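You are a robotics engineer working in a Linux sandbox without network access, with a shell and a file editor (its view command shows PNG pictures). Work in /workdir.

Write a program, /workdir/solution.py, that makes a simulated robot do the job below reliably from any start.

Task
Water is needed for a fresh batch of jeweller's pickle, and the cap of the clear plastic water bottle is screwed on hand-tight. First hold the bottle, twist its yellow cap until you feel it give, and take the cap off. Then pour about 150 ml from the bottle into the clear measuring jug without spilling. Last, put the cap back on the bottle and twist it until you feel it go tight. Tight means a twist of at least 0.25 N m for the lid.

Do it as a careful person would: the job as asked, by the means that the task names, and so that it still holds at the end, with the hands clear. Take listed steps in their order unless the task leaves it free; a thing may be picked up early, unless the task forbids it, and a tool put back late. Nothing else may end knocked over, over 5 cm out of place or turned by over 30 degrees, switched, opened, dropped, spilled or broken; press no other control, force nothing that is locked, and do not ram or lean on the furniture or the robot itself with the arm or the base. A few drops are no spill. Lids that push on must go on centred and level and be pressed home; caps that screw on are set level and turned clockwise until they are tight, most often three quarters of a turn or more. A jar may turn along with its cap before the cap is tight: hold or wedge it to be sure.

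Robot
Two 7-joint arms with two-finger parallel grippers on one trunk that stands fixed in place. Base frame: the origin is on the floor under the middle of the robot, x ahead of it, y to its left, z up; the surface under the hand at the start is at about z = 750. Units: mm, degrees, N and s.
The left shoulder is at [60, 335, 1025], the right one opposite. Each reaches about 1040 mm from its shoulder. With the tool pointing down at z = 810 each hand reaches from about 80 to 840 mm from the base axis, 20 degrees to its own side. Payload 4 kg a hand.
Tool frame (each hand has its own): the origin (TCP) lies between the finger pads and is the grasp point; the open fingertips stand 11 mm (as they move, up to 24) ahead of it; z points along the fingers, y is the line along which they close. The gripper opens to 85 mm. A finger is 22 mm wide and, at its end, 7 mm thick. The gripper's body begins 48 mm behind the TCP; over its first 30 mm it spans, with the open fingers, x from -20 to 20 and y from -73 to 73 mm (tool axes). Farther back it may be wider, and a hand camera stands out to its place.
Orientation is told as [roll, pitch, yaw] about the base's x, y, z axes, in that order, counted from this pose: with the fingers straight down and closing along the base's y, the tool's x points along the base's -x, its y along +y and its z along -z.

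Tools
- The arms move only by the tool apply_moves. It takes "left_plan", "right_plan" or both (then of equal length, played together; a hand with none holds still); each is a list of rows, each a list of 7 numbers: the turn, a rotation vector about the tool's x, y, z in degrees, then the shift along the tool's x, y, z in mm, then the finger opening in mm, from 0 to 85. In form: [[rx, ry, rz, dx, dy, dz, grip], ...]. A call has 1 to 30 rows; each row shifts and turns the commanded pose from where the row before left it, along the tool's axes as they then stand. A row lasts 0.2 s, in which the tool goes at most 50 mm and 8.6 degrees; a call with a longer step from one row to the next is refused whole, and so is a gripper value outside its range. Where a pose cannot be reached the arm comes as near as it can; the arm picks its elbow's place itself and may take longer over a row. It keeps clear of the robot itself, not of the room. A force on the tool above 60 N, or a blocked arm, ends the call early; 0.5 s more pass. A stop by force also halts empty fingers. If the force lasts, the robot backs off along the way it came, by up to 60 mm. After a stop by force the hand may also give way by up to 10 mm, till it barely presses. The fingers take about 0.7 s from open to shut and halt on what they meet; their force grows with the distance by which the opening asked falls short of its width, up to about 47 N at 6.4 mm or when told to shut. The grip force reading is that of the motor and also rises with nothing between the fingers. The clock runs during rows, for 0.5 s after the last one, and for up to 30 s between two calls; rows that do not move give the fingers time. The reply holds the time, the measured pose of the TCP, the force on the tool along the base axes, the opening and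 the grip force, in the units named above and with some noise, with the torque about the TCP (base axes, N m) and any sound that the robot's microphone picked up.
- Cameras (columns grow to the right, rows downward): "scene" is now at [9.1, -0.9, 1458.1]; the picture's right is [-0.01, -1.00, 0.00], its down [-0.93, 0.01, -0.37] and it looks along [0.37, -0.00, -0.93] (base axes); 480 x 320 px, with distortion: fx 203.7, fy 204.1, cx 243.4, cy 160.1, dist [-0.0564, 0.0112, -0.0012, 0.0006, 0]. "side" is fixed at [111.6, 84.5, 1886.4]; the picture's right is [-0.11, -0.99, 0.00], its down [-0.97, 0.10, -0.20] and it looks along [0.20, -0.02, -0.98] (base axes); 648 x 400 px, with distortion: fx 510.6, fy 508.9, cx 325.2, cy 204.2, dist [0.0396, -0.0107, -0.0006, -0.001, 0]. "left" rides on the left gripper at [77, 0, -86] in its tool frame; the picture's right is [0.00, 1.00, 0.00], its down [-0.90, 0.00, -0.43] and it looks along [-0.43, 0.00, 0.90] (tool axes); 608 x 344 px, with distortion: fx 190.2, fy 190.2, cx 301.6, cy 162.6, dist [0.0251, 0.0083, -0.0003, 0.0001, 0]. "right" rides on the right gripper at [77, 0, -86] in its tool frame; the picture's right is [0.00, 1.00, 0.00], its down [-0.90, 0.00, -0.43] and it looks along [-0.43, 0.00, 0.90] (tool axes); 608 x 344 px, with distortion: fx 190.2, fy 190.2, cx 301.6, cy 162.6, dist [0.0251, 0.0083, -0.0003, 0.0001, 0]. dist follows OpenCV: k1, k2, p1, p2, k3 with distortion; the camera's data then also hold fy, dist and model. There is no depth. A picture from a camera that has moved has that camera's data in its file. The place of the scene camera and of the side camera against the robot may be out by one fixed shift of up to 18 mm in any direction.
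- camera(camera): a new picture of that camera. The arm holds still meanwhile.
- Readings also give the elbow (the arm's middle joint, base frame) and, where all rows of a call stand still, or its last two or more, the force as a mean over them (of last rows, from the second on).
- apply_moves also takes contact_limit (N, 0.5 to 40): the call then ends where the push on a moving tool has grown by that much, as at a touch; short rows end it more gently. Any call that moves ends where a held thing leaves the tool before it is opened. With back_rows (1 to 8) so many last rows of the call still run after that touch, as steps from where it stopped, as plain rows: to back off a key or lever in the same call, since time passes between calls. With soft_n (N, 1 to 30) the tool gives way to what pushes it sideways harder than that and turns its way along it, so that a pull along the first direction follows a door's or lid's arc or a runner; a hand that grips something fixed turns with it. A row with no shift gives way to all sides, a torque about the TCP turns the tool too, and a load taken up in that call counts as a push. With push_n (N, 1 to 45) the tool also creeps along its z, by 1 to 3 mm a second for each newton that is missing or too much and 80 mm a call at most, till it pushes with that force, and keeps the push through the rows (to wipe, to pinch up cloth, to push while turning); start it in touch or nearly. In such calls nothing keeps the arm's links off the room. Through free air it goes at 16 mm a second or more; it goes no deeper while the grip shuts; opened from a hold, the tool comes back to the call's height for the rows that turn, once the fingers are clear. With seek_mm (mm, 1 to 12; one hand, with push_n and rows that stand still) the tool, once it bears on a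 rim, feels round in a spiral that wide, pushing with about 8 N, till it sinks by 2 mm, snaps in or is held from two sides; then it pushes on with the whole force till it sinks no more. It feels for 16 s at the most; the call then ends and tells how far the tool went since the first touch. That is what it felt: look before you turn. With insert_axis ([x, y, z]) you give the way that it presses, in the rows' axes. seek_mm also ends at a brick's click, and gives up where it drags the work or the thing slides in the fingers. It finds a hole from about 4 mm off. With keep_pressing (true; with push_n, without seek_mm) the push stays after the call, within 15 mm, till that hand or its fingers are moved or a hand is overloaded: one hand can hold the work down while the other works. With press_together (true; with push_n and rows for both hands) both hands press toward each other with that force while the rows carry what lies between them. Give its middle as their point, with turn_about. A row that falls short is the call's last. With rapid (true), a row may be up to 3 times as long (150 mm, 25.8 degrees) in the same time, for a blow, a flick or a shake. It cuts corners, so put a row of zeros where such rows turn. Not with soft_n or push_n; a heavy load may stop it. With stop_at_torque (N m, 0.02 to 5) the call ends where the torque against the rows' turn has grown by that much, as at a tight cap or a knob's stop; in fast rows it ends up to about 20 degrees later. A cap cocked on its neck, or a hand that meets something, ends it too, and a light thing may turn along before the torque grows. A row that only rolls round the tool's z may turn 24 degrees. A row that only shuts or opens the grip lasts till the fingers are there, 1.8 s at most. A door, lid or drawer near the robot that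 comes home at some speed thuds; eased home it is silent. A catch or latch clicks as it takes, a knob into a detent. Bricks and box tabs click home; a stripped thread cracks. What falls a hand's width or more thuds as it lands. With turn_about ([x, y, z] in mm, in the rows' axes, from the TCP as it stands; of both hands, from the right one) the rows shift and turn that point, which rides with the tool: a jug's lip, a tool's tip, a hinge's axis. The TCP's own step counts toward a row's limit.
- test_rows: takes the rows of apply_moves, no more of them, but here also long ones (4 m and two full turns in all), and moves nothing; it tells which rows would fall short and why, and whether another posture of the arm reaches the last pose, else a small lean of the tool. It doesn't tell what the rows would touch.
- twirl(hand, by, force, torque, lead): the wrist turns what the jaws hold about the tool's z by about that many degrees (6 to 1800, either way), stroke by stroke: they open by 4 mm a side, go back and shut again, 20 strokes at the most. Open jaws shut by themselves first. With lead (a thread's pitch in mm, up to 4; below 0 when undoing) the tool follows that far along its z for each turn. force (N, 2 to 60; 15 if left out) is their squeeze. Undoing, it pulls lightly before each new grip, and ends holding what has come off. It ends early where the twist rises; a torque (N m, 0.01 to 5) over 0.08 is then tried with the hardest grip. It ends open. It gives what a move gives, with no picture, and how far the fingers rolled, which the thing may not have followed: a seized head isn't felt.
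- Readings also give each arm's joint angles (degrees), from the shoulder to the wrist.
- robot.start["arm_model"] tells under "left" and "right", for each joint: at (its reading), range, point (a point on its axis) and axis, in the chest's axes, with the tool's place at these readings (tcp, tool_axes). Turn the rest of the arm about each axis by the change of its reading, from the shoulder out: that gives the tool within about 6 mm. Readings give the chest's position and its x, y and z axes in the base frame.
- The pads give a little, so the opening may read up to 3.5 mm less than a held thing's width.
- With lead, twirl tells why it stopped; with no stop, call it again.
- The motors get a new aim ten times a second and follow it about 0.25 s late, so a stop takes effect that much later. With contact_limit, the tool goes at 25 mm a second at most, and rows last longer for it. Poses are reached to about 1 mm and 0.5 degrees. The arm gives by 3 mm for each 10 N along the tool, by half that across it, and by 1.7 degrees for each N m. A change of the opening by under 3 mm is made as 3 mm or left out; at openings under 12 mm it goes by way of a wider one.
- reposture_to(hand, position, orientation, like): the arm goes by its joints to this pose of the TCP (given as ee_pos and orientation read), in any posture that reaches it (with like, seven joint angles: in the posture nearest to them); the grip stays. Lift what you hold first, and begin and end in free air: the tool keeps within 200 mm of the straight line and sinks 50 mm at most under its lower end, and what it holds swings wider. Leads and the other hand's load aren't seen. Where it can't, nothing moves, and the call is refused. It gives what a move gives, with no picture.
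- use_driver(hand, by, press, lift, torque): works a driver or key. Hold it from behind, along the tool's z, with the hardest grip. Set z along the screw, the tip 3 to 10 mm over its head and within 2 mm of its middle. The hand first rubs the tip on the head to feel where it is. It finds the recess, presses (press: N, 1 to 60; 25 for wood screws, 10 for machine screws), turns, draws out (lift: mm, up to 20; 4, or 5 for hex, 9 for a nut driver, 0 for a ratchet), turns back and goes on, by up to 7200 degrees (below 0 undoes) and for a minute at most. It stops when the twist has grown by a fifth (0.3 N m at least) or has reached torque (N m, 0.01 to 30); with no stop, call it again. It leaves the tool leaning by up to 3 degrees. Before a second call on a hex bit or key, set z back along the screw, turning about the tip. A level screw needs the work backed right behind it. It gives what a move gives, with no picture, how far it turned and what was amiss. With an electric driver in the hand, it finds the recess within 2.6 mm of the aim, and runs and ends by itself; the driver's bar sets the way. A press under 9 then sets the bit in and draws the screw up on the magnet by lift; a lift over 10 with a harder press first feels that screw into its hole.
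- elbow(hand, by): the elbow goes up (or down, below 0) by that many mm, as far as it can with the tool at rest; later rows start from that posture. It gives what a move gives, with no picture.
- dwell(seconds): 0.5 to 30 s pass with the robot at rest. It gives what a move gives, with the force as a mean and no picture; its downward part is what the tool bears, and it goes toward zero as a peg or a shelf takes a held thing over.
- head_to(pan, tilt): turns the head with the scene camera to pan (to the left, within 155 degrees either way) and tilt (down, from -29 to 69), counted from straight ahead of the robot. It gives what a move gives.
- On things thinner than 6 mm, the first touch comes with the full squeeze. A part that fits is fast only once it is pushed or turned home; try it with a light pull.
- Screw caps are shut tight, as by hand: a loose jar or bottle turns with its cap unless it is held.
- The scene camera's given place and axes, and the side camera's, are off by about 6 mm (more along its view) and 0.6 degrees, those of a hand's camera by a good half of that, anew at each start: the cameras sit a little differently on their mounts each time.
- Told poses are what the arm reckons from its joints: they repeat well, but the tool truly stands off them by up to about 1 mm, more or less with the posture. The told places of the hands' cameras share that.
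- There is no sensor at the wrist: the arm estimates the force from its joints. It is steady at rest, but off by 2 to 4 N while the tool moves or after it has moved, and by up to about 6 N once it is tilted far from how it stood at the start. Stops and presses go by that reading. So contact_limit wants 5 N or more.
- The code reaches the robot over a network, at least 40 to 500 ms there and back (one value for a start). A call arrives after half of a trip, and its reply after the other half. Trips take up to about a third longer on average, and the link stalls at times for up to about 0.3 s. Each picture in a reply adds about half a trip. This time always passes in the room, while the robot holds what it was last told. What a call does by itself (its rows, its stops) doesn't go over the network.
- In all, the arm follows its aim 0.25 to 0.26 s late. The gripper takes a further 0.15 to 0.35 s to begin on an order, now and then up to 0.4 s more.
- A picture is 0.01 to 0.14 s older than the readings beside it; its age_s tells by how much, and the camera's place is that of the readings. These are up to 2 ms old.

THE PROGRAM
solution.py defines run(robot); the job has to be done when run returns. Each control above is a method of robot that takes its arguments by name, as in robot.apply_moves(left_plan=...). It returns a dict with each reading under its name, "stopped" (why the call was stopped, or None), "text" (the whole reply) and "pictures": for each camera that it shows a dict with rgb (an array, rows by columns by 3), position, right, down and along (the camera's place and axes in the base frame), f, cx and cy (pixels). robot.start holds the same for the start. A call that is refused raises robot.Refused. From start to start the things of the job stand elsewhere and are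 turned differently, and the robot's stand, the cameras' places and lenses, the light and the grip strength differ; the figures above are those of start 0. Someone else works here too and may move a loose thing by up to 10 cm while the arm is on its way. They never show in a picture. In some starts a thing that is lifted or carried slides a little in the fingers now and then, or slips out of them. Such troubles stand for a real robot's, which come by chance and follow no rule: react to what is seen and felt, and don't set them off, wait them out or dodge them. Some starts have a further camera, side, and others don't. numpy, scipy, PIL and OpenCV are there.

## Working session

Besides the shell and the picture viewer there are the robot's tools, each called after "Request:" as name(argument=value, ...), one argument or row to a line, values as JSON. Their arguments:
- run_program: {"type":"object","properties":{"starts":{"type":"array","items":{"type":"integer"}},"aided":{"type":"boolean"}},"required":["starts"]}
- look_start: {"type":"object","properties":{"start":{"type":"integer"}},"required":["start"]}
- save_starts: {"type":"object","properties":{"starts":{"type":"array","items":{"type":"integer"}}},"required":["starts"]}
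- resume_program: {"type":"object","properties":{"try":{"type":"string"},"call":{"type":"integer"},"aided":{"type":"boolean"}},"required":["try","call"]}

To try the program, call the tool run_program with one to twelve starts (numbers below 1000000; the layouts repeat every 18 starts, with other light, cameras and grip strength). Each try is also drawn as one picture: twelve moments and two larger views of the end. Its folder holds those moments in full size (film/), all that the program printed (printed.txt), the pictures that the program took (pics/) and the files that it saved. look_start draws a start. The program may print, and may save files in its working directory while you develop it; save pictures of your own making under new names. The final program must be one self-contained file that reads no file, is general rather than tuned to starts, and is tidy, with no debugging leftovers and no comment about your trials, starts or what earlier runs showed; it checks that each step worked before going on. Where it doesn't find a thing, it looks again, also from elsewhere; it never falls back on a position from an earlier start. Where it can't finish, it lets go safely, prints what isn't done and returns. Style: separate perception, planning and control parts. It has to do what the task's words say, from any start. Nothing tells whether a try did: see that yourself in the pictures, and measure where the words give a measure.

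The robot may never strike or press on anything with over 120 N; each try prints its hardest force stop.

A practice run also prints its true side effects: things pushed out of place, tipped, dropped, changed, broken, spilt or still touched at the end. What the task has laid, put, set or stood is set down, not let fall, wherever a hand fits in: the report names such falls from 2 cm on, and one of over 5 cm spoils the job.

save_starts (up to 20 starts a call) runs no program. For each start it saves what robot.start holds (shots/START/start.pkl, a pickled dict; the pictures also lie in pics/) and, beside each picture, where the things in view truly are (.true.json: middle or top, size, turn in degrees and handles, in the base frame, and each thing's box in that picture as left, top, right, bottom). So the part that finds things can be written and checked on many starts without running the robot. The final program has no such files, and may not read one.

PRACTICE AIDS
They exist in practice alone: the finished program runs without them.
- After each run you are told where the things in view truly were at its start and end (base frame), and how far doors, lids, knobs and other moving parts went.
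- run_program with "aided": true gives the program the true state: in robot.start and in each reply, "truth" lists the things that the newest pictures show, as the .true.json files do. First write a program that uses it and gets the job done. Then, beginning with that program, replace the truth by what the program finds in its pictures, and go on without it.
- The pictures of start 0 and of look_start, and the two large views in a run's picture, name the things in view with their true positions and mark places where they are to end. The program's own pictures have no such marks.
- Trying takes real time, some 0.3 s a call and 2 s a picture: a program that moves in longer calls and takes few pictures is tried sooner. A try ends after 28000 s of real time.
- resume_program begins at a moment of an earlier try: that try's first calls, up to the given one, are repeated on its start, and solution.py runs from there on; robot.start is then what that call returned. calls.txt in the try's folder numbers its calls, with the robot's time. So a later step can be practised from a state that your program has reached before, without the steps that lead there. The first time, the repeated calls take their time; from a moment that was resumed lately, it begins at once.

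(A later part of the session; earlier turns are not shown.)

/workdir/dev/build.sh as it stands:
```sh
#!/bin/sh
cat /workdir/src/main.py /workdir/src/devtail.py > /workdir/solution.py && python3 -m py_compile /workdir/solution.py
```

```bash
cd /workdir; sed -n 900,1240p src/main.py; cat src/devtail.py
```

```text
    @property
    def tilt(self):
        axis = self.pose.rotation @ -FOOT_IN_TOOL / BODY_GRIP_HEIGHT
        return np.degrees(np.arccos(np.clip(axis[2], -1.0, 1.0)))

    def shift_bottle(self, start, end):
        """Carry the shut bottle by its cap, just clear of the table; False if that fails."""
        grip = overhead_pose(self.side, start, CAP_GRIP_HEIGHT, -65.0)
        self.opening = 60.0
        self.go(grip.shifted(30.0 * UP))
        seen = cap_near(self.look(), start)
        done = (seen is not None and distance(seen, start) < 12.0
                and not self.follow([grip], speed=5.0, contact_limit=10.0) and self.shut_on(CAP_WIDTH))
        if done:
            there = Pose(point(end, CAP_GRIP_HEIGHT), grip.rotation)
            done = not (self.follow([grip.shifted(9.0 * UP)], speed=3.0)
                        or self.follow([there.shifted(9.0 * UP)], speed=15.0))
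            self.follow([self.aim.at_height(CAP_GRIP_HEIGHT - 1.0)], speed=2.0, contact_limit=8.0)
        self.jaws(60.0)
        self.rise_to(LOOK_HEIGHT)
        return done

    def take(self, place, azimuth):
        """Grip the bottle from its side; False if it is not at the place."""
        grip = body_grip(place, azimuth)
        self.opening = OPEN
        self.rise_to(TRAVEL_HEIGHT)
        self.swing_to(approach_pose(grip, *APPROACH[0]).at_height(TRAVEL_HEIGHT), flipped=True)
        self.grip = grip
        for back, up in APPROACH:
            self.go(approach_pose(grip, back, up), speed=20.0)
            if not cap_is_at(self.look(), place):
                break
        else:
            if (not self.follow([grip], speed=5.0, contact_limit=10.0)
                    and self.shut_on(BOTTLE_WIDTH)):
                return True
        self.withdraw()
        return False

    def withdraw(self):
        if self.grip is not None:
            self.jaws(OPEN)
            poses = [approach_pose(self.grip, back, up) for back, up in APPROACH[::-1]]
            path = [pose for pose in poses if pose.position[2] > self.pose.position[2] - 2.0]
            self.go(*path, poses[-1].at_height(TRAVEL_HEIGHT), speed=20.0)
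            self.grip = None

    def inspect(self):
        """The water in the upright open bottle, if it shows, and the bottle's slide in the hand."""
        for _ in range(3):
            self.rest(5)
            view, pose = self.look(), self.pose
            foot = pose.to_base(FOOT_IN_TOOL)
            offset = band_offset(view, RING, foot)
            if offset is not None:
                if self.ring is None:
                    self.ring = offset @ pose.rotation
                level, contrast = water_level(view, foot + offset)
                note("level", level, contrast, volume_below(level), offset @ pose.rotation - self.ring)
                volume = volume_below(level) if contrast > WATER_CONTRAST else None
                return Inspection(volume, offset @ pose.rotation - self.ring)
        raise Trouble("the bottle's neck is out of sight")

    def regrip(self):
        """Let the bottle stand free, and take it again as it was held at first."""
        self.jaws(OPEN)
        self.follow([self.grip], speed=3.0, contact_limit=10.0)
        shift = point(self.grip.rotation @ self.inspect().slide, 0.0)
        self.grip = self.grip.shifted(shift)
        if (np.linalg.norm(shift) > 30.0 or self.follow([self.grip], speed=3.0, contact_limit=10.0)
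                or not self.shut_on(BOTTLE_WIDTH)):
            raise Trouble("the bottle could not be gripped again")
        self.ring = None

    def lift(self, pouring):
        """Lift the bottle, and bring it upright over the jug; returns what it saw on the way."""
        self.pouring = pouring
        upright = pouring.pose(0.0)
        above = self.grip.at_height(upright.position[2])
        for _ in range(3):
            if not self.follow([self.grip.shifted(10.0 * UP)], speed=4.0) and self.holds(BOTTLE_WIDTH):
                break
            self.regrip()
            self.inspect()
        self.go(above, speed=20.0)
        seen = self.inspect()
        self.go(*carry_path(above, upright), speed=20.0, spin=4.0)
        return [seen, self.inspect()]

    def tip(self, tilt, rate):
        """Tip the bottle over the jug by rate degrees a row."""
        self.go(*self.pouring.path(self.pouring.tilt_of(self.aim), tilt, rate))

    def pour_down_to(self, onset, tilt):
        """Tip gently through the water's onset, creep up to the tilt and let the stream run out."""
        self.tip(onset - 4.0, 1.5)
        self.tip(tilt - 0.7, 0.4)
        lag = tilt - 0.7 - self.tilt
        self.tip(tilt + np.clip(lag, -0.6, 1.0), 0.4)
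        self.link.call("dwell", seconds=4.0)
        reached = self.tilt
        note("tilt", tilt, lag, reached)
        self.tip(tilt - 12.0, 2.0)
        self.tip(0.0, 4.0)
        return reached

    def put_down(self):
        """Stand the bottle on its place, and mend the grip if it has slid."""
        if self.pouring is None:
            return
        if self.tilt > 5.0:
            self.tip(0.0, 4.0)
        above = self.grip.at_height(self.aim.position[2])
        self.go(*carry_path(self.aim, above), speed=20.0, spin=4.0)
        self.go(self.grip.shifted(30.0 * UP), speed=20.0)
        self.follow([self.grip], speed=2.0, contact_limit=8.0)
        self.pouring = None
        if self.inspect().has_slid:
            self.regrip()

    def read_volume(self):
        """The water that is left, read with the bottle upright in a good grip."""
        seen = self.inspect()
        if seen.has_slid or seen.volume is None:
            self.put_down()
            seen = self.inspect()
        return seen.volume


class CapHand(Arm):
    """The right hand: it takes the cap off, keeps it, and screws it on again."""

    STROKE = 130.0

    def __init__(self, link):
        super().__init__(link, "right")
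        self.seat = None  # the pose in which the cap came free, while the hand has the cap
        self.cap_depth = None  # how far ahead of the TCP the camera saw the cap's top then

    @property
    def twist(self):
        """The clockwise torque on the cap as both arms feel it, with their offset."""
        return (self.reading("moment")[2] - self.link.readings["left_moment"][2]) / 2

    def screw(self, angle, rate, **limits):
        """Turn the cap along its thread; clockwise is positive."""
        count = int(np.ceil(abs(angle) / rate))
        step = [0.0, 0.0, angle / count, 0.0, 0.0, angle / count * CAP_LEAD / 360.0]
        return self.play([step] * count, **limits)

    def regrip(self, back, rise=0.0):
        self.jaws(44.0)
        count = int(abs(back) / 16.0) + 1
        self.play([[0.0, 0.0, back / count, 0.0, 0.0, -rise / count]] * count)
        if not self.shut_on(CAP_WIDTH):
            raise Trouble("the cap is no longer on the neck")

    def take_off(self, place):
        grip = overhead_pose(self.side, place, CAP_GRIP_HEIGHT, -self.STROKE / 2)
        self.opening = 46.0
        self.go(grip.shifted(25.0 * UP))
        self.follow([grip], speed=5.0, contact_limit=10.0)
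        if not self.shut_on(CAP_WIDTH):
            raise Trouble("the cap was not gripped")
        idle = self.twist
        for turned in np.arange(25.0, self.STROKE, 25.0):
            self.screw(-25.0, 2.0)
            note("loosen", turned, self.twist - idle)
            if idle - self.twist < LOOSE_TORQUE:
                break
        else:
            raise Trouble("the cap did not give")
        self.screw(turned - self.STROKE, 8.0)
        for stroke in range(6):
            self.regrip(self.STROKE)
            self.screw(-self.STROKE, 8.0)
            if stroke and self._lifts_off():
                return
        raise Trouble("the cap did not come off")

    def _lifts_off(self):
        seat = self.aim
        if self.follow([seat.shifted(14.0 * UP)], speed=2.0, contact_limit=10.0) and self.holds(CAP_WIDTH):
            self.follow([seat], speed=2.0)
            return False
        self.seat = seat
        self.cap_depth = held_cap_depth(self.look(), self.pose)
        self.follow([seat.at_height(LOOK_HEIGHT)], speed=15.0)
        return True

    def set_on(self, shift):
        """Lower the cap over the neck, which has shifted by so much; returns the cap's slide."""
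        self.swing_to(self.seat.shifted(shift).at_height(LOOK_HEIGHT))
        for _ in range(3):
            depth = held_cap_depth(self.look(), self.pose)
            if depth is None or not self.holds(CAP_WIDTH):
                raise Trouble("the cap has slipped out of the fingers")
            slide = 0.0 if self.cap_depth is None else self.cap_depth - depth
            seat = self.seat.shifted(shift - slide * UP)
            sunk = CAP_GRIP_HEIGHT + CAP_SUNK - slide
            self.go(seat.shifted(14.0 * UP), speed=15.0)
            self.follow([seat.shifted(-6.0 * UP)], speed=1.0, contact_limit=6.0)
            self.rest(4, push_n=5.0)
            note("set on", slide, self.pose.position[2] - sunk)
            if self.pose.position[2] > sunk:
                self.rest(4, push_n=8.0, seek_mm=5.0)
                note("sought", self.pose.position[2] - sunk, self.pose.position - seat.position)
            if self.pose.position[2] < sunk:
                return slide
            self.go(self.aim.at_height(LOOK_HEIGHT), speed=10.0)
        raise Trouble("the cap did not go over the neck")

    def tighten(self, slide):
        """Screw the cap down stroke by stroke till it is tight; returns how far it was turned."""
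        total = turned = 0.0
        for stroke in range(7):
            if stroke or abs(slide) > 2.5:
                self.regrip(-turned, CAP_GRIP_HEIGHT + 2.0 - self.pose.position[2])
            start, idle = self.aim, self.twist
            self.screw(self.STROKE, 4.0, stop_at_torque=0.4)
            while self.holds(CAP_WIDTH):
                turned = turn_between(start.rotation, self.aim.rotation)[2]
                torque = self.twist - idle
                note("twist", total + turned, torque)
                if torque > TIGHT_TORQUE:
                    self.seat = None
                    return total + turned
                if turned > self.STROKE + 25.0 or (turned > self.STROKE - 1.0 and torque < 0.2):
                    break
                self.screw(3.0, 3.0)
            total += turned
        raise Trouble("the cap did not go tight")

    def withdraw(self):
        self.jaws(50.0)
        self.rise_to(LOOK_HEIGHT)


class Job:
    """The steps of the job."""

    def __init__(self, robot):
        link = Link(robot)
        self.lookout, self.left, self.right = Lookout(link), BottleHand(link), CapHand(link)
        self.home = None  # where the bottle stood
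        self.uncapped_at = None

    def hold_bottle(self):
        self.lookout.find_jug(self.right)
        for attempt in range(5):
            if attempt:
                self.left.rise_to(TRAVEL_HEIGHT)
                self.lookout.look_anew(self.left, BOTTLE_SPOTS)
            bottle = self.lookout.find_bottle(self.left)
            if self.home is None:
                self.home = bottle
            plan = plan_work_place(TableMap(self.lookout.views, bottle), bottle, self.lookout.jug)
            note("work place", plan)
            if plan is not None:
                place, azimuth = plan
                if distance(place, bottle) > 1.0:
                    shifted = self.left.shift_bottle(bottle, place)
                    place = self.lookout.sight_cap(self.left, place) if shifted else None
                if place is not None and self.left.take(place, azimuth):
                    return
        raise Trouble("the bottle could not be gripped")

    def uncap(self):
        cap = self.lookout.sight_cap(self.right, self.left.bottle)
        if cap is None:
            raise Trouble("the right hand did not find the cap")
        self.right.take_off(cap)
        self.uncapped_at = self.left.bottle
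        self.right.swing_to(standby_pose(self.lookout.jug))

    def bring_over_jug(self):
        if not self.lookout.jug_is_in_place():
            self.left.put_down()
            self.lookout.views = []
            self.lookout.find_jug(self.right)
        if self.left.pouring is None:
            return self.left.lift(plan_pouring(self.lookout.jug))
        return []

    def pour(self):
        """Pour most of the dose, learn from it how the bottle pours, then pour the rest."""
        seen = [self.left.inspect(), *self.bring_over_jug()]
        volumes = [each.volume for each in seen if each.volume and not each.has_slid]
        if not volumes:
            raise Trouble("the water's level was not seen")
        dosing = Dosing(np.median(volumes))
        for _ in range(6):
            self.bring_over_jug()
            onset, tilt = dosing.next_tilts()
            self.left.tip(onset - 15.0, 4.0)
            if not self.lookout.jug_is_in_place():
                continue
            reached = self.left.pour_down_to(onset, tilt)
            dosing.learn(reached, self.left.read_volume())
            note("poured", dosing.poured, "corr", dosing.lag)
            if dosing.poured > DOSE - DOSE_TOLERANCE:
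                break
        if abs(dosing.poured - DOSE) > 3.0 * DOSE_TOLERANCE:
            raise Trouble(f"{dosing.poured:.0f} ml were poured")

    def recap(self):
        self.left.put_down()
        slide = self.right.set_on(point(self.left.bottle - self.uncapped_at, 0.0))
        turned = self.right.tighten(slide)
        self.right.withdraw()
        self.left.look()

    def let_go(self):
        """Stand the bottle on the table, and take both hands away from it."""
        for step in (self.left.put_down, self.right.withdraw,
                     lambda: self.right.swing_to(standby_pose(self.lookout.jug)), self.left.withdraw):
            with suppress(Trouble):
                step()

    def put_back(self, place):
        if distance(place, self.home) > 45.0:
            place = self.lookout.sight_cap(self.left, place)
            if place is not None:
                self.left.shift_bottle(place, self.home)


def run(robot):
    job = Job(robot)
    try:
        job.hold_bottle()
        job.uncap()
        job.pour()
        job.recap()
        place = job.left.bottle
        job.let_go()
        job.put_back(place)
    except Trouble as trouble:
        print("Not done:", trouble)
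        job.let_go()


# ---------------- development logging (not part of the final program) ----------------
import json as _json, time as _time, traceback as _tb
_LOG = []
_STATE = {"n": 0, "truth": {}}
def _fmt(x):
    if isinstance(x, (list, tuple)): return "(" + " ".join(_fmt(v) for v in x) + ")"
    if isinstance(x, np.ndarray): return "[" + " ".join("%.1f" % v for v in x.ravel()) + "]"
    if isinstance(x, (float, np.floating)): return "%.3g" % x if abs(x) < 10 else "%.1f" % x
    return str(x)
def note(*a):
    _LOG.append("      # " + " ".join(_fmt(x) for x in a))
class _Spy:
    def __init__(s, robot):
        s._r = robot; s.start = robot.start; s.Refused = robot.Refused; s._rec = []; s._last = dict(robot.start)
        s._truth(robot.start)
    def _truth(s, rep):
        out = ""
        for o in rep.get("truth") or []:
            if o["name"] in ("water bottle", "lid", "measuring jug"):
                c = list(o["centre"])
                if o["name"] == "measuring jug":
                    y = np.radians(o["yaw"]); c = [round(c[0] - 16 * np.cos(y)), round(c[1] - 16 * np.sin(y)), c[2]]
                out += " %s %s y%g t%g" % (o["name"].split()[-1], " ".join("%g" % v for v in c), o["yaw"], o["tilt"])
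        return out
    def __getattr__(s, name):
        def call(**kw):
            _STATE["n"] += 1
            rep = getattr(s._r, name)(**kw)
            s._last.update(rep)
            s._rec.append({"n": _STATE["n"], "name": name, "camera": kw.get("camera"), "r": {k: v for k, v in s._last.items() if k.startswith(("left_", "right_", "clock"))}, "truth": [o for o in rep.get("truth") or [] if o["name"] in ("water bottle", "lid", "measuring jug")]})
            f = lambda v: " ".join("%g" % x for x in v)
            if name == "camera":
                _LOG.append("%d cam %s%s" % (_STATE["n"], kw["camera"], s._truth(rep)))
                return rep
            h = kw.get("hand") or ("right" if "right_plan" in kw else "left"); o = "left" if h == "right" else "right"
            rows = kw.get(h + "_plan", [])
            opt = " ".join("%s=%g" % (k[:7], v) for k, v in kw.items() if isinstance(v, (int, float)))
            _LOG.append("%d %s %s%s %s t=%.0f p %s o %s F %s M %s w %g q %s | M %s w %g" % (_STATE["n"], h[0].upper(), name[:5], len(rows) or "", opt, rep["clock"], f(rep[h + "_ee_pos"]), f(rep[h + "_orientation"]), f(rep[h + "_contact_force"]), f(rep[h + "_moment"]), rep[h + "_width"], f(np.round(rep[h + "_joint angles"])), rep[o + "_moment"][2], rep[o + "_width"]))
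            ex = [l for l in rep["text"].split("\n") if l.split(":")[0] not in rep and "joints allow" not in l and l.strip()]
            if ex or rep.get("stopped"): _LOG.append("      >> %s" % (ex or rep.get("stopped")))
            return rep
        return call
_run = run
def run(robot):
    spy = _Spy(robot)
    try:
        _run(spy)
    except Exception:
        print(_tb.format_exc()[-700:])
    finally:
        open("log.txt", "w").write("\n".join(_LOG) + "\n")
        _json.dump(spy._rec, open("rec.json", "w"), default=lambda v: np.asarray(v).tolist())
```

```bash
cd /workdir; dev/build.sh; cd dev; python3 mock.py 2>&1 | tail -30
```

```text
{} calls 101 jug 150 spilt 0 cap on 279 foot [300. 150. 750.] hands [(1130, np.float64(85.0)), (1080, np.float64(50.0))] unfired []
{'shift': 1} calls 127 jug 150 spilt 0 cap on 279 foot [300. 150. 750.] hands [(1050, np.float64(60.0)), (1080, np.float64(50.0))] unfired []
{'bottle_moved': 1} calls 131 jug 150 spilt 0 cap on 279 foot [300. 150. 750.] hands [(1050, np.float64(60.0)), (1080, np.float64(50.0))] unfired []
{'jug_moved': 1} calls 125 jug 150 spilt 0 cap on 279 foot [300. 150. 750.] hands [(1130, np.float64(85.0)), (1080, np.float64(50.0))] unfired []
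{'jug_moved': 2} calls 125 jug 150 spilt 0 cap on 279 foot [300. 150. 750.] hands [(1130, np.float64(85.0)), (1080, np.float64(50.0))] unfired []
{'bottle_slide': 1} calls 121 jug 150 spilt 0 cap on 279 foot [300. 150. 750.] hands [(1130, np.float64(85.0)), (1080, np.float64(50.0))] unfired []
{'bottle_slide': 5} calls 121 jug 150 spilt 0 cap on 279 foot [300. 150. 750.] hands [(1130, np.float64(85.0)), (1080, np.float64(50.0))] unfired []
{'cap_slide': 1, 'rim': 1} calls 108 jug 150 spilt 0 cap on 278 foot [300. 150. 750.] hands [(1130, np.float64(85.0)), (1080, np.float64(50.0))] unfired []
{'blind': 9} calls 117 jug 141 spilt 0 cap on 279 foot [300. 150. 750.] hands [(1130, np.float64(85.0)), (1080, np.float64(50.0))] unfired ['blind']
{'cocked': 1} calls 90 jug 150 spilt 0 cap on 109 foot [300. 150. 750.] hands [(1130, np.float64(85.0)), (1080, np.float64(50.0))] unfired ['cocked']
Not done: the cap has slipped out of the fingers
{'cap_drop': 1} calls 82 jug 150 spilt 0 cap table -120 foot [300. 150. 750.] hands [(1130, np.float64(85.0)), (1080, np.float64(50.0))] unfired []
Not done: the jug was not found
{'no_jug': 1} calls 30 jug 0 spilt 0 cap on 270 foot [300. 150. 750.] hands [(1141, 85.0), (1080, np.float64(50.0))] unfired ['no_jug']
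Not done: the bottle was not found
{'no_bottle': 1} calls 20 jug 0 spilt 0 cap on 270 foot [300. 150. 750.] hands [(1130, 85.0), (1080, np.float64(50.0))] unfired ['no_bottle']
```

Request:
run_program(
  starts=[4,8,9,10,11,22],
  aided=true,
)

```text
start 4: the program ran to its end; ended at 325 s after 137 calls; force stops 0; side effects: water/cap was dropped, not set down; picture: runs/013_start4/film.png
truly, at the start (base frame, mm): water bottle middle [215.0, 186.0, 856.0], turned -17.0 degrees; measuring jug middle [248.0, -26.0, 822.0], turned 99.0 degrees; lid middle [215.0, 186.0, 960.0], turned -17.0 degrees; butane can middle [413.0, 450.0, 833.0], turned 90.0 degrees; lilac case lid middle [522.0, 154.0, 822.0], turned to -0.0 degrees (shut 0.0, open 105.0); steel heat shield middle [538.0, 5.0, 785.0], turned 90.0 degrees; lilac case middle [521.0, 154.0, 784.0], turned 90.0 degrees; ring cone middle [433.0, 550.0, 789.0], turned 90.0 degrees; third hand swivel middle [640.0, -21.0, 818.0], turned to 0.0 degrees (shut -80.0, open 80.0); torch igniter button middle [665.0, 325.0, 897.0], slid to -0.0 (shut 0.0, open 5.0); quench bowl middle [555.0, -125.0, 773.0], turned 90.0 degrees; third hand arm middle [660.0, -51.0, 818.0], turned to 0.0 degrees (shut -25.0, open 50.0); torch gas knob middle [665.0, 350.0, 875.0], turned to 0.0 degrees (shut 0.0, open 120.0); third hand jaw middle [670.0, -89.0, 826.0], turned to -0.0 degrees (shut 0.0, open 10.0); third hand stand middle [640.0, -21.0, 781.0], turned 90.0 degrees; vice jaw middle [574.0, 690.0, 803.0], slid to 0.0 (shut 0.0, open 38.0)
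truly, at the end (base frame, mm): water bottle middle [215.0, 182.0, 856.0], turned -30.0 degrees; measuring jug middle [248.0, -26.0, 822.0], turned 99.0 degrees; lid middle [197.0, 262.0, 756.0], turned -78.0 degrees; butane can middle [413.0, 450.0, 833.0], turned 90.0 degrees; flux brush middle [484.0, -239.0, 753.0], turned 94.0 degrees; brush pot middle [510.0, -380.0, 792.0], turned 90.0 degrees; quench bowl middle [555.0, -125.0, 773.0], turned 90.0 degrees; flux dish middle [570.0, -250.0, 760.0], turned 90.0 degrees; lilac case lid middle [522.0, 154.0, 822.0], turned to -0.0 degrees (shut 0.0, open 105.0)
truly, parts that move: lilac case lid turns from 0 (shut) to 105 (open) degrees: -0 at the start, -0 to -0 on the way, -0 at the end; third hand swivel turns from -80 (shut) to 80 (open) degrees: 0 at the start, 0 to 0 on the way, 0 at the end; torch igniter button slides from 0 (shut) to 5 (open) mm: -0 at the start, -0 to -0 on the way, -0 at the end; third hand arm turns from -25 (shut) to 50 (open) degrees: 0 at the start, 0 to 0 on the way, 0 at the end; torch gas knob turns from 0 (shut) to 120 (open) degrees: 0 at the start, 0 to 0 on the way, 0 at the end; third hand jaw turns from 0 (shut) to 10 (open) degrees: -0 at the start, -0 to -0 on the way, -0 at the end; vice jaw slides from 0 (shut) to 38 (open) mm: 0 at the start, 0 to 0 on the way, 0 at the end
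Not done: the cap did not go over the neck

start 8: the program ran to its end; ended at 269 s after 119 calls; force stops 0; side effects: none; picture: runs/013_start8/film.png
truly, at the start (base frame, mm): water bottle middle [265.0, 263.0, 856.0], turned 60.0 degrees; measuring jug middle [366.0, -328.0, 822.0], turned -94.0 degrees; lid middle [265.0, 263.0, 960.0], turned 60.0 degrees; butane can middle [480.0, 407.0, 833.0], turned 90.0 degrees; torch igniter button middle [665.0, 225.0, 897.0], slid to -0.0 (shut 0.0, open 5.0); torch gas knob middle [665.0, 250.0, 875.0], turned to 0.0 degrees (shut 0.0, open 120.0); lilac case lid middle [522.0, 53.0, 822.0], turned to -0.0 degrees (shut 0.0, open 105.0)
truly, at the end (base frame, mm): water bottle middle [268.0, 253.0, 856.0], turned 60.0 degrees; measuring jug middle [366.0, -328.0, 822.0], turned -93.0 degrees; lid middle [268.0, 253.0, 960.0], turned 178.0 degrees; brush pot middle [510.0, -480.0, 792.0], turned 90.0 degrees; bench lamp middle [610.0, -576.0, 985.0], turned 90.0 degrees; butane can middle [480.0, 407.0, 833.0], turned 90.0 degrees; lamp button middle [564.0, -616.0, 776.0], slid to -0.0 (shut 0.0, open 3.0); flux brush middle [484.0, -339.0, 753.0], turned 94.0 degrees; flux dish middle [570.0, -350.0, 760.0], turned 90.0 degrees
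truly, parts that move: torch igniter button slides from 0 (shut) to 5 (open) mm: -0 at the start, -0 to -0 on the way, -0 at the end; torch gas knob turns from 0 (shut) to 120 (open) degrees: 0 at the start, 0 to 0 on the way, 0 at the end; lilac case lid turns from 0 (shut) to 105 (open) degrees: -0 at the start, -0 to -0 on the way, -0 at the end; third hand jaw turns from 0 (shut) to 10 (open) degrees: -0 at the start, -0 to -0 on the way, -0 at the end; third hand swivel turns from -80 (shut) to 80 (open) degrees: 0 at the start, 0 to 0 on the way, 0 at the end; third hand arm turns from -25 (shut) to 50 (open) degrees: 0 at the start, 0 to 0 on the way, 0 at the end; lamp button slides from 0 (shut) to 3 (open) mm: -0 at the start, -0 to -0 on the way, -0 at the end; vice jaw slides from 0 (shut) to 38 (open) mm: 0 at the start, 0 to 0 on the way, 0 at the end

start 9: the program ran to its end; ended at 285 s after 132 calls; force stops 0; side effects: water/cap on the floor; picture: runs/013_start9/film.png
truly, at the start (base frame, mm): water bottle middle [384.0, 240.0, 856.0], turned 34.0 degrees; measuring jug middle [263.0, -344.0, 822.0], turned 20.0 degrees; lid middle [384.0, 240.0, 960.0], turned 34.0 degrees; butane can middle [405.0, 400.0, 833.0], turned 90.0 degrees; lilac case lid middle [522.0, 104.0, 822.0], turned to -0.0 degrees (shut 0.0, open 105.0); steel heat shield middle [539.0, -45.0, 785.0], turned 90.0 degrees; torch igniter button middle [665.0, 275.0, 897.0], slid to -0.0 (shut 0.0, open 5.0); torch gas knob middle [665.0, 300.0, 875.0], turned to 0.0 degrees (shut 0.0, open 120.0); lilac case middle [521.0, 104.0, 784.0], turned 90.0 degrees; third hand swivel middle [640.0, -71.0, 818.0], turned to 0.0 degrees (shut -80.0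, open 80.0); third hand arm middle [660.0, -101.0, 818.0], turned to 0.0 degrees (shut -25.0, open 50.0)
truly, at the end (base frame, mm): water bottle middle [357.0, 200.0, 856.0], turned 30.0 degrees; measuring jug middle [263.0, -344.0, 822.0], turned 20.0 degrees; butane can middle [405.0, 400.0, 833.0], turned 90.0 degrees; bench lamp middle [610.0, -526.0, 985.0], turned 90.0 degrees; brush pot middle [510.0, -430.0, 792.0], turned 90.0 degrees; torch igniter button middle [665.0, 275.0, 897.0], slid to -0.0 (shut 0.0, open 5.0); ring cone middle [425.0, 500.0, 789.0], turned 90.0 degrees; lilac case lid middle [522.0, 104.0, 822.0], turned to -0.0 degrees (shut 0.0, open 105.0); torch gas knob middle [665.0, 300.0, 875.0], turned to 0.0 degrees (shut 0.0, open 120.0)
truly, parts that move: lilac case lid turns from 0 (shut) to 105 (open) degrees: -0 at the start, -0 to -0 on the way, -0 at the end; torch igniter button slides from 0 (shut) to 5 (open) mm: -0 at the start, -0 to -0 on the way, -0 at the end; torch gas knob turns from 0 (shut) to 120 (open) degrees: 0 at the start, 0 to 0 on the way, 0 at the end; third hand swivel turns from -80 (shut) to 80 (open) degrees: 0 at the start, 0 to 0 on the way, 0 at the end; third hand arm turns from -25 (shut) to 50 (open) degrees: 0 at the start, 0 to 0 on the way, 0 at the end; lamp button slides from 0 (shut) to 3 (open) mm: -0 at the start, -0 to -0 on the way, -0 at the end; third hand jaw turns from 0 (shut) to 10 (open) degrees: -0 at the start, -0 to -0 on the way, -0 at the end
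Not done: the cap has slipped out of the fingers

start 10: the program ran to its end; ended at 297 s after 121 calls; force stops 0; side effects: none; picture: runs/013_start10/film.png
truly, at the start (base frame, mm): water bottle middle [281.0, 185.0, 856.0], turned -121.0 degrees; measuring jug middle [288.0, -413.0, 822.0], turned -18.0 degrees; lid middle [281.0, 185.0, 960.0], turned -121.0 degrees; torch igniter button middle [665.0, 225.0, 897.0], slid to -0.0 (shut 0.0, open 5.0); lilac case lid middle [522.0, 53.0, 822.0], turned to -0.0 degrees (shut 0.0, open 105.0); butane can middle [545.0, 350.0, 833.0], turned 90.0 degrees; torch gas knob middle [665.0, 250.0, 875.0], turned to 0.0 degrees (shut 0.0, open 120.0); lilac case middle [522.0, 53.0, 784.0], turned 90.0 degrees; butane blowtorch middle [665.0, 209.0, 821.0], turned 90.0 degrees; steel heat shield middle [539.0, -95.0, 785.0], turned 90.0 degrees; ring cone middle [565.0, 450.0, 789.0], turned 90.0 degrees
truly, at the end (base frame, mm): water bottle middle [279.0, 181.0, 856.0], turned -110.0 degrees; measuring jug middle [288.0, -413.0, 822.0], turned -18.0 degrees; bench lamp middle [610.0, -576.0, 985.0], turned 90.0 degrees; lid middle [262.0, 266.0, 756.0], turned 122.0 degrees; brush pot middle [510.0, -480.0, 792.0], turned 90.0 degrees; butane can middle [545.0, 350.0, 833.0], turned 90.0 degrees
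truly, parts that move: torch igniter button slides from 0 (shut) to 5 (open) mm: -0 at the start, -0 to -0 on the way, -0 at the end; lilac case lid turns from 0 (shut) to 105 (open) degrees: -0 at the start, -0 to -0 on the way, -0 at the end; torch gas knob turns from 0 (shut) to 120 (open) degrees: 0 at the start, 0 to 0 on the way, 0 at the end; third hand jaw turns from 0 (shut) to 10 (open) degrees: -0 at the start, -0 to -0 on the way, -0 at the end; third hand swivel turns from -80 (shut) to 80 (open) degrees: 0 at the start, 0 to 0 on the way, 0 at the end; lamp button slides from 0 (shut) to 3 (open) mm: -0 at the start, -0 to -0 on the way, -0 at the end; third hand arm turns from -25 (shut) to 50 (open) degrees: 0 at the start, 0 to 0 on the way, 0 at the end
Not done: the right hand did not get to [280. 188. 982.]

start 11: the program ran to its end; ended at 288 s after 133 calls; force stops 0; side effects: water broken; picture: runs/013_start11/film.png
truly, at the start (base frame, mm): water bottle middle [433.0, 112.0, 856.0], turned 22.0 degrees; measuring jug middle [353.0, -286.0, 822.0], turned 151.0 degrees; lid middle [433.0, 112.0, 960.0], turned 22.0 degrees; steel heat shield middle [589.0, -45.0, 785.0], turned 90.0 degrees; quench bowl middle [605.0, -175.0, 773.0], turned 90.0 degrees; flux brush middle [534.0, -289.0, 753.0], turned 94.0 degrees; third hand swivel middle [690.0, -71.0, 818.0], turned to 0.0 degrees (shut -80.0, open 80.0); third hand jaw middle [720.0, -139.0, 826.0], turned to -0.0 degrees (shut 0.0, open 10.0); third hand arm middle [710.0, -101.0, 818.0], turned to 0.0 degrees (shut -25.0, open 50.0); lilac case lid middle [572.0, 103.0, 822.0], turned to -0.0 degrees (shut 0.0, open 105.0); flux dish middle [620.0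, -300.0, 760.0], turned 90.0 degrees
truly, at the end (base frame, mm): water bottle middle [412.0, 118.0, 856.0], turned 30.0 degrees; measuring jug middle [353.0, -286.0, 822.0], turned 151.0 degrees; brush pot middle [560.0, -430.0, 792.0], turned 90.0 degrees; bench lamp middle [660.0, -526.0, 985.0], turned 90.0 degrees; butane can middle [456.0, 400.0, 833.0], turned 90.0 degrees; lilac case lid middle [572.0, 103.0, 822.0], turned to -0.0 degrees (shut 0.0, open 105.0); lid middle [293.0, 174.0, 756.0], turned -76.0 degrees; lamp button middle [614.0, -566.0, 776.0], slid to -0.0 (shut 0.0, open 3.0); flux brush middle [534.0, -289.0, 753.0], turned 94.0 degrees; lilac case middle [572.0, 103.0, 784.0], turned 90.0 degrees; flux dish middle [620.0, -300.0, 760.0], turned 90.0 degrees
truly, parts that move: third hand swivel turns from -80 (shut) to 80 (open) degrees: 0 at the start, 0 to 0 on the way, 0 at the end; third hand jaw turns from 0 (shut) to 10 (open) degrees: -0 at the start, -0 to -0 on the way, -0 at the end; third hand arm turns from -25 (shut) to 50 (open) degrees: 0 at the start, 0 to 0 on the way, 0 at the end; lilac case lid turns from 0 (shut) to 105 (open) degrees: -0 at the start, -0 to -0 on the way, -0 at the end; lamp button slides from 0 (shut) to 3 (open) mm: -0 at the start, -0 to -0 on the way, -0 at the end; torch igniter button slides from 0 (shut) to 5 (open) mm: -0 at the start, -0 to -0 on the way, -0 at the end; torch gas knob turns from 0 (shut) to 120 (open) degrees: 0 at the start, 0 to 0 on the way, 0 at the end
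Not done: the cap is no longer on the neck

start 22: the program ran to its end; ended at 234 s after 108 calls; force stops 0; side effects: none; picture: runs/013_start22/film.png
truly, at the start (base frame, mm): water bottle middle [215.0, 186.0, 856.0], turned -17.0 degrees; measuring jug middle [248.0, -26.0, 822.0], turned 99.0 degrees; lid middle [215.0, 186.0, 960.0], turned -17.0 degrees; butane can middle [413.0, 450.0, 833.0], turned 90.0 degrees; ring cone middle [433.0, 550.0, 789.0], turned 90.0 degrees; lilac case lid middle [522.0, 154.0, 822.0], turned to -0.0 degrees (shut 0.0, open 105.0); torch igniter button middle [665.0, 325.0, 897.0], slid to -0.0 (shut 0.0, open 5.0); steel heat shield middle [538.0, 5.0, 785.0], turned 90.0 degrees; torch gas knob middle [665.0, 350.0, 875.0], turned to 0.0 degrees (shut 0.0, open 120.0); third hand swivel middle [640.0, -21.0, 818.0], turned to 0.0 degrees (shut -80.0, open 80.0); lilac case middle [521.0, 154.0, 784.0], turned 90.0 degrees; vice jaw middle [574.0, 690.0, 803.0], slid to 0.0 (shut 0.0, open 38.0); third hand arm middle [660.0, -51.0, 818.0], turned to 0.0 degrees (shut -25.0, open 50.0)
truly, at the end (base frame, mm): water bottle middle [216.0, 186.0, 856.0], turned -17.0 degrees; measuring jug middle [248.0, -26.0, 822.0], turned 99.0 degrees; lid middle [216.0, 186.0, 960.0], turned 102.0 degrees; butane can middle [413.0, 450.0, 833.0], turned 90.0 degrees; flux brush middle [484.0, -239.0, 753.0], turned 94.0 degrees; brush pot middle [510.0, -380.0, 792.0], turned 90.0 degrees; quench bowl middle [555.0, -125.0, 773.0], turned 90.0 degrees; flux dish middle [570.0, -250.0, 760.0], turned 90.0 degrees; lilac case lid middle [522.0, 154.0, 822.0], turned to -0.0 degrees (shut 0.0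, open 105.0)
truly, parts that move: lilac case lid turns from 0 (shut) to 105 (open) degrees: -0 at the start, -0 to -0 on the way, -0 at the end; torch igniter button slides from 0 (shut) to 5 (open) mm: -0 at the start, -0 to -0 on the way, -0 at the end; torch gas knob turns from 0 (shut) to 120 (open) degrees: 0 at the start, 0 to 0 on the way, 0 at the end; third hand swivel turns from -80 (shut) to 80 (open) degrees: 0 at the start, 0 to 0 on the way, 0 at the end; vice jaw slides from 0 (shut) to 38 (open) mm: 0 at the start, 0 to 0 on the way, 0 at the end; third hand arm turns from -25 (shut) to 50 (open) degrees: 0 at the start, 0 to 0 on the way, 0 at the end; third hand jaw turns from 0 (shut) to 10 (open) degrees: -0 at the start, -0 to -0 on the way, -0 at the end
```

```bash
cd /workdir; for s in 4 9; do echo == $s; grep -E '#|>>' runs/013_start$s/log.txt | cut -c1-220; done; cd dev; python3 slip.py 013
```

```text
== 4
      # jug [250.0 -40.0] [245.0 -45.0] 1 (([245.0 -40.0] 0.974) ([250.0 -40.0] 1.21))
      # cap seen left [213.1 193.8]
      # cap seen left [210.8 176.4]
      # cap left [216.0 184.5] [-8.0 5.5]
      # work place ([216.0 184.5] -105.0)
      # approach -0.0199 [-4.3 6.0 -5.0]
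      # approach -0.00678 [-4.2 5.4 -6.5]
      # approach -0.0117 [-4.2 3.2 -7.6]
      # cap seen right [216.9 182.2]
      # cap seen right [211.9 185.2]
      # cap right [215.1 184.9] [-3.1 -0.8]
      # loosen 25.0 0.02
      # level 116.0 0.0514 322.3 [0.0 0.0 0.0]
      # jug check right 1.01 0.974
      # level 117.0 0.0479 325.2 [-3.6 0.4 0.2]
      # level 118.0 0.0594 328.0 [-4.9 -0.5 -1.2]
      # jug check right 0.889 0.974
      # jug check right 0.719 0.974
      # tilt 87.0 0.345 87.3
      # level 81.5 0.0607 224.8 [-4.5 1.3 -1.3]
      >> stopped in row 15 (left hand): the force on the tool changed by as much as was asked; the commanded pose now lies on the row's line, as far along as the tool got
      # level 85.0 0.0563 234.7 [-5.8 0.1 -4.1]
      # level 85.0 0.0658 234.7 [0.2 0.1 -4.8]
      # level 79.0 0.068 217.7 [0.0 0.0 0.0]
      # poured 104.6 corr 2.29
      # jug check right 1.04 0.974
      # level 80.0 0.0622 220.5 [0.2 0.1 0.0]
      # level 81.0 0.0626 223.4 [-0.8 0.3 -1.6]
      # jug check right 0.78 0.974
      # tilt 89.3 0.172 89.3
      # level 71.5 0.049 196.5 [-4.6 -0.6 -5.4]
      >> stopped in row 14 (left hand): the force on the tool changed by as much as was asked; the commanded pose now lies on the row's line, as far along as the tool got
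      # level 75.0 0.0445 206.4 [-10.2 -0.4 -6.1]
      # level 67.5 0.059 185.2 [0.6 -0.9 -2.4]
      # level 61.5 0.0418 168.2 [0.0 0.0 0.0]
      # poured 154.1 corr 2.08
      >> stopped in row 13 (right hand): the force on the tool changed by as much as was asked; the commanded pose now lies on the row's line, as far along as the tool got
      # set on -3.58 3.42
      # sought 3.22 [0.4 5.6 5.7]
      >> stopped in row 15 (right hand): the force on the tool changed by as much as was asked; the commanded pose now lies on the row's line, as far along as the tool got
      # set on -3.01 3.59
      # sought 3.59 [-5.2 3.1 6.1]
      >> stopped in row 12 (right hand): the force on the tool changed by as much as was asked; the commanded pose now lies on the row's line, as far along as the tool got
      # set on -2.97 3.93
      # sought 3.83 [1.5 5.7 6.4]
== 9
      # jug [250.0 -350.0] [250.0 -345.0] 0.88 (([245.0 -345.0] 0.767) ([245.0 -335.0] 0.885))
      # cap seen left [383.6 238.6]
      # cap seen left [383.8 239.0]
      # cap left [383.6 238.9] [0.2 0.1]
      # work place ([353.6 208.9] -75.0)
      # cap seen left [353.2 208.1]
      # cap seen left [353.9 208.4]
      # cap left [353.4 208.4] [0.3 0.2]
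      # approach 0.072 [-0.3 -0.9 0.8]
      # approach 0.0683 [0.4 -2.9 4.6]
      # approach 0.077 [0.2 -1.4 5.3]
      # cap seen right [352.5 208.5]
      # cap seen right [353.4 210.4]
      # cap right [353.4 209.2] [-0.1 -1.2]
      # loosen 25.0 -0.085
      # level 116.0 0.0632 322.3 [0.0 0.0 0.0]
      # jug check right 0.792 0.767
      # level 117.5 0.0653 326.6 [-8.2 -0.3 0.9]
      # level 121.0 0.0477 336.5 [-11.7 -0.8 -2.0]
      # jug check right 0.751 0.767
      # jug check right 0.755 0.767
      # tilt 87.0 0.539 87.2
      # level 98.5 0.0292 272.8 [-13.9 0.2 -3.9]
      >> stopped in row 12 (left hand): the force on the tool changed by as much as was asked; the commanded pose now lies on the row's line, as far along as the tool got
      # level 88.0 0.0599 243.2 [-12.8 -0.5 2.0]
      # level 84.0 0.066 231.8 [1.5 -0.1 0.7]
      # level 79.0 0.0694 217.7 [0.0 0.0 0.0]
      # poured 104.6 corr 2.19
      # jug check right 0.835 0.767
      # level 78.5 0.0671 216.3 [0.2 -0.4 0.7]
      # level 81.0 0.0643 223.4 [-2.4 -0.9 -0.2]
      # jug check right 0.801 0.767
      # tilt 89.2 -0.17 89.0
      # level 70.0 0.0583 192.3 [-10.9 0.4 -3.6]
      >> stopped in row 12 (left hand): the force on the tool changed by as much as was asked; the commanded pose now lies on the row's line, as far along as the tool got
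      # level 83.0 0.0385 229.0 [-16.1 1.7 -10.8]
      # level 67.0 0.0581 183.8 [0.9 -2.9 -0.6]
      # level 60.5 0.051 165.4 [0.0 0.0 0.0]
      # poured 156.9 corr 1.63
      >> stopped (right hand): the held thing left the tool; the commanded pose is now the measured one
013_start10 42 lid slid [ 1.5  0.7 -5.1] w31.1 t0; 55 bottle slid [-2.8 -0.5 -2.1] w58.8 t66; 67 bottle slid [-4.8  0.2 -0.3] w58.5 t3; 84 bottle slid [-4.  -0.4 -0.1] w58.1 t1; 112 lid slid [-0.4 -0.2 -6.2] w30.7 t0
013_start11 51 lid slid [-0.8 -1.6 -3.4] w31.5 t0; 55 lid slid [ 0.1  0.9 -7.6] w31.1 t0; 60 bottle slid [-2.6  0.7  0.7] w59.1 t0; 98 bottle slid [-6.5  1.  -3.3] w58.4 t74; 121 lid slid [ 0.3 -1.2 -6.1] w30.8 t0
013_start22 
013_start4 50 bottle slid [-3.7  0.   0.6] w59.7 t0; 68 bottle slid [-0.9 -0.8 -2.4] w58.9 t1; 90 bottle slid [-2.8 -0.  -1.1] w58.1 t83; 99 bottle slid [-6.4 -0.6 -0.1] w57.8 t3; 111 lid slid [-0.1  0.2  3.1] w31.2 t0
013_start8 
013_start9 59 bottle slid [-7.4 -0.6  1. ] w58 t1; 63 bottle slid [-2.9  0.4  0.6] w58 t2; 68 bottle slid [ 0.1 -0.3  2.9] w58 t67; 97 bottle slid [-3.   0.4 -0.3] w58 t0; 101 bottle slid [-7.4  0.2  0.3] w58 t72; 113 bottle slid [-1.  -0.3 -3.9] w58 t6
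```

```bash
cd /workdir; for s in 10 11; do echo == $s; grep -E '#|>>' runs/013_start$s/log.txt | cut -c1-220; done
```

```text
== 10
      # jug [280.0 -410.0] [270.0 -405.0] 1.03 (([270.0 -405.0] 0.911) ([280.0 -405.0] 0.987))
      # cap seen left [283.1 179.9]
      # cap seen left [282.1 189.7]
      # cap left [280.3 184.5] [4.3 -3.4]
      # work place ([280.3 184.5] -95.0)
      # approach 0.0512 [2.1 -4.2 4.3]
      # approach 0.0494 [2.5 -2.8 4.1]
      # approach 0.0664 [3.2 -1.0 2.6]
      # cap seen right [282.0 181.1]
      # cap seen right [278.1 183.6]
      # cap right [280.6 183.3] [-2.5 -0.4]
      # loosen 25.0 -0.16
      # level 120.5 0.0592 335.1 [0.0 0.0 0.0]
      # jug check right 0.918 0.911
      # level 120.0 0.062 333.6 [-0.3 0.1 1.0]
      # level 120.5 0.0618 335.1 [0.1 0.1 0.9]
      # jug check right 0.827 0.911
      # jug check right 0.851 0.911
      # tilt 86.4 0.149 86.3
      # level 89.0 0.0564 246.0 [-2.9 -0.7 -5.7]
      >> stopped in row 15 (left hand): the force on the tool changed by as much as was asked; the commanded pose now lies on the row's line, as far along as the tool got
      # level 93.5 0.0471 258.7 [-10.5 -0.0 -7.5]
      # level 89.5 0.0699 247.4 [0.0 1.1 -3.1]
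      # level 85.0 0.0697 234.7 [0.0 0.0 0.0]
      # poured 100.4 corr 2.14
      # jug check right 0.944 0.911
      # level 84.5 0.0678 233.3 [-0.2 -0.2 0.5]
      # level 87.5 0.0627 241.7 [-4.3 0.4 -1.9]
      # jug check right 0.857 0.911
      # tilt 88.6 0.118 88.8
      # level 69.0 0.0515 189.4 [-4.4 0.5 -2.6]
      >> stopped in row 16 (left hand): the force on the tool changed by as much as was asked; the commanded pose now lies on the row's line, as far along as the tool got
      # level 69.0 0.0549 189.4 [-4.5 1.0 -2.7]
      # level 70.0 0.0559 192.3 [-0.1 -0.1 -2.2]
      # level 64.0 0.0492 175.3 [0.0 0.0 0.0]
      # poured 159.7 corr 1.89
== 11
      # jug [370.0 -295.0] [365.0 -290.0] 0.95 (([370.0 -290.0] 0.696) ([375.0 -295.0] 0.994))
      # cap seen left [434.7 114.2]
      # cap seen left [431.1 111.2]
      # cap left [433.6 111.9] [-2.5 -0.9]
      # work place ([413.6 111.9] -75.0)
      # cap seen left [415.2 114.0]
      # cap seen left [411.5 110.8]
      # cap left [414.1 111.5] [-2.6 -0.8]
      # approach 0.0491 [0.1 1.3 -1.3]
      # approach 0.0215 [0.1 1.6 -2.4]
      # approach 0.0371 [0.9 1.3 -3.7]
      # cap seen right [413.9 111.9]
      # cap seen right [413.1 112.0]
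      # cap right [413.5 112.1] [-0.4 0.3]
      # loosen 25.0 -0.085
      # level 103.5 0.0598 287.0 [0.0 0.0 0.0]
      # jug check right 0.725 0.696
      # level 103.0 0.0643 285.6 [-2.4 0.5 1.4]
      # level 102.5 0.0561 284.2 [-2.0 1.8 2.1]
      # jug check right 0.621 0.696
      # jug check right 0.706 0.696
      # tilt 88.6 -0.167 88.8
      # level 66.5 0.0581 182.4 [-2.0 2.6 1.4]
      # level 67.0 0.0629 183.8 [-2.2 0.4 1.1]
      # level 71.0 0.0568 195.1 [-2.2 -0.1 -2.3]
      # level 67.0 0.0592 183.8 [0.0 0.0 0.0]
      # poured 103.2 corr 2.23
      # jug check right 0.737 0.696
      # level 66.0 0.0507 181.0 [0.0 -0.0 0.9]
      # level 69.0 0.0607 189.4 [-0.8 0.6 -1.6]
      # jug check right 0.684 0.696
      # tilt 90.9 -0.259 90.8
      # level 55.5 0.0508 151.3 [-6.4 2.9 -5.0]
      >> stopped in row 16 (left hand): the force on the tool changed by as much as was asked; the commanded pose now lies on the row's line, as far along as the tool got
      # level 44.5 0.0594 120.2 [-5.8 0.9 -1.9]
      # level 55.5 0.0586 151.3 [-1.5 -0.3 -11.2]
      # level 49.0 0.0552 132.9 [0.0 0.0 0.0]
      # poured 154.1 corr 1.91
      # set on 8.17 -5.23
```

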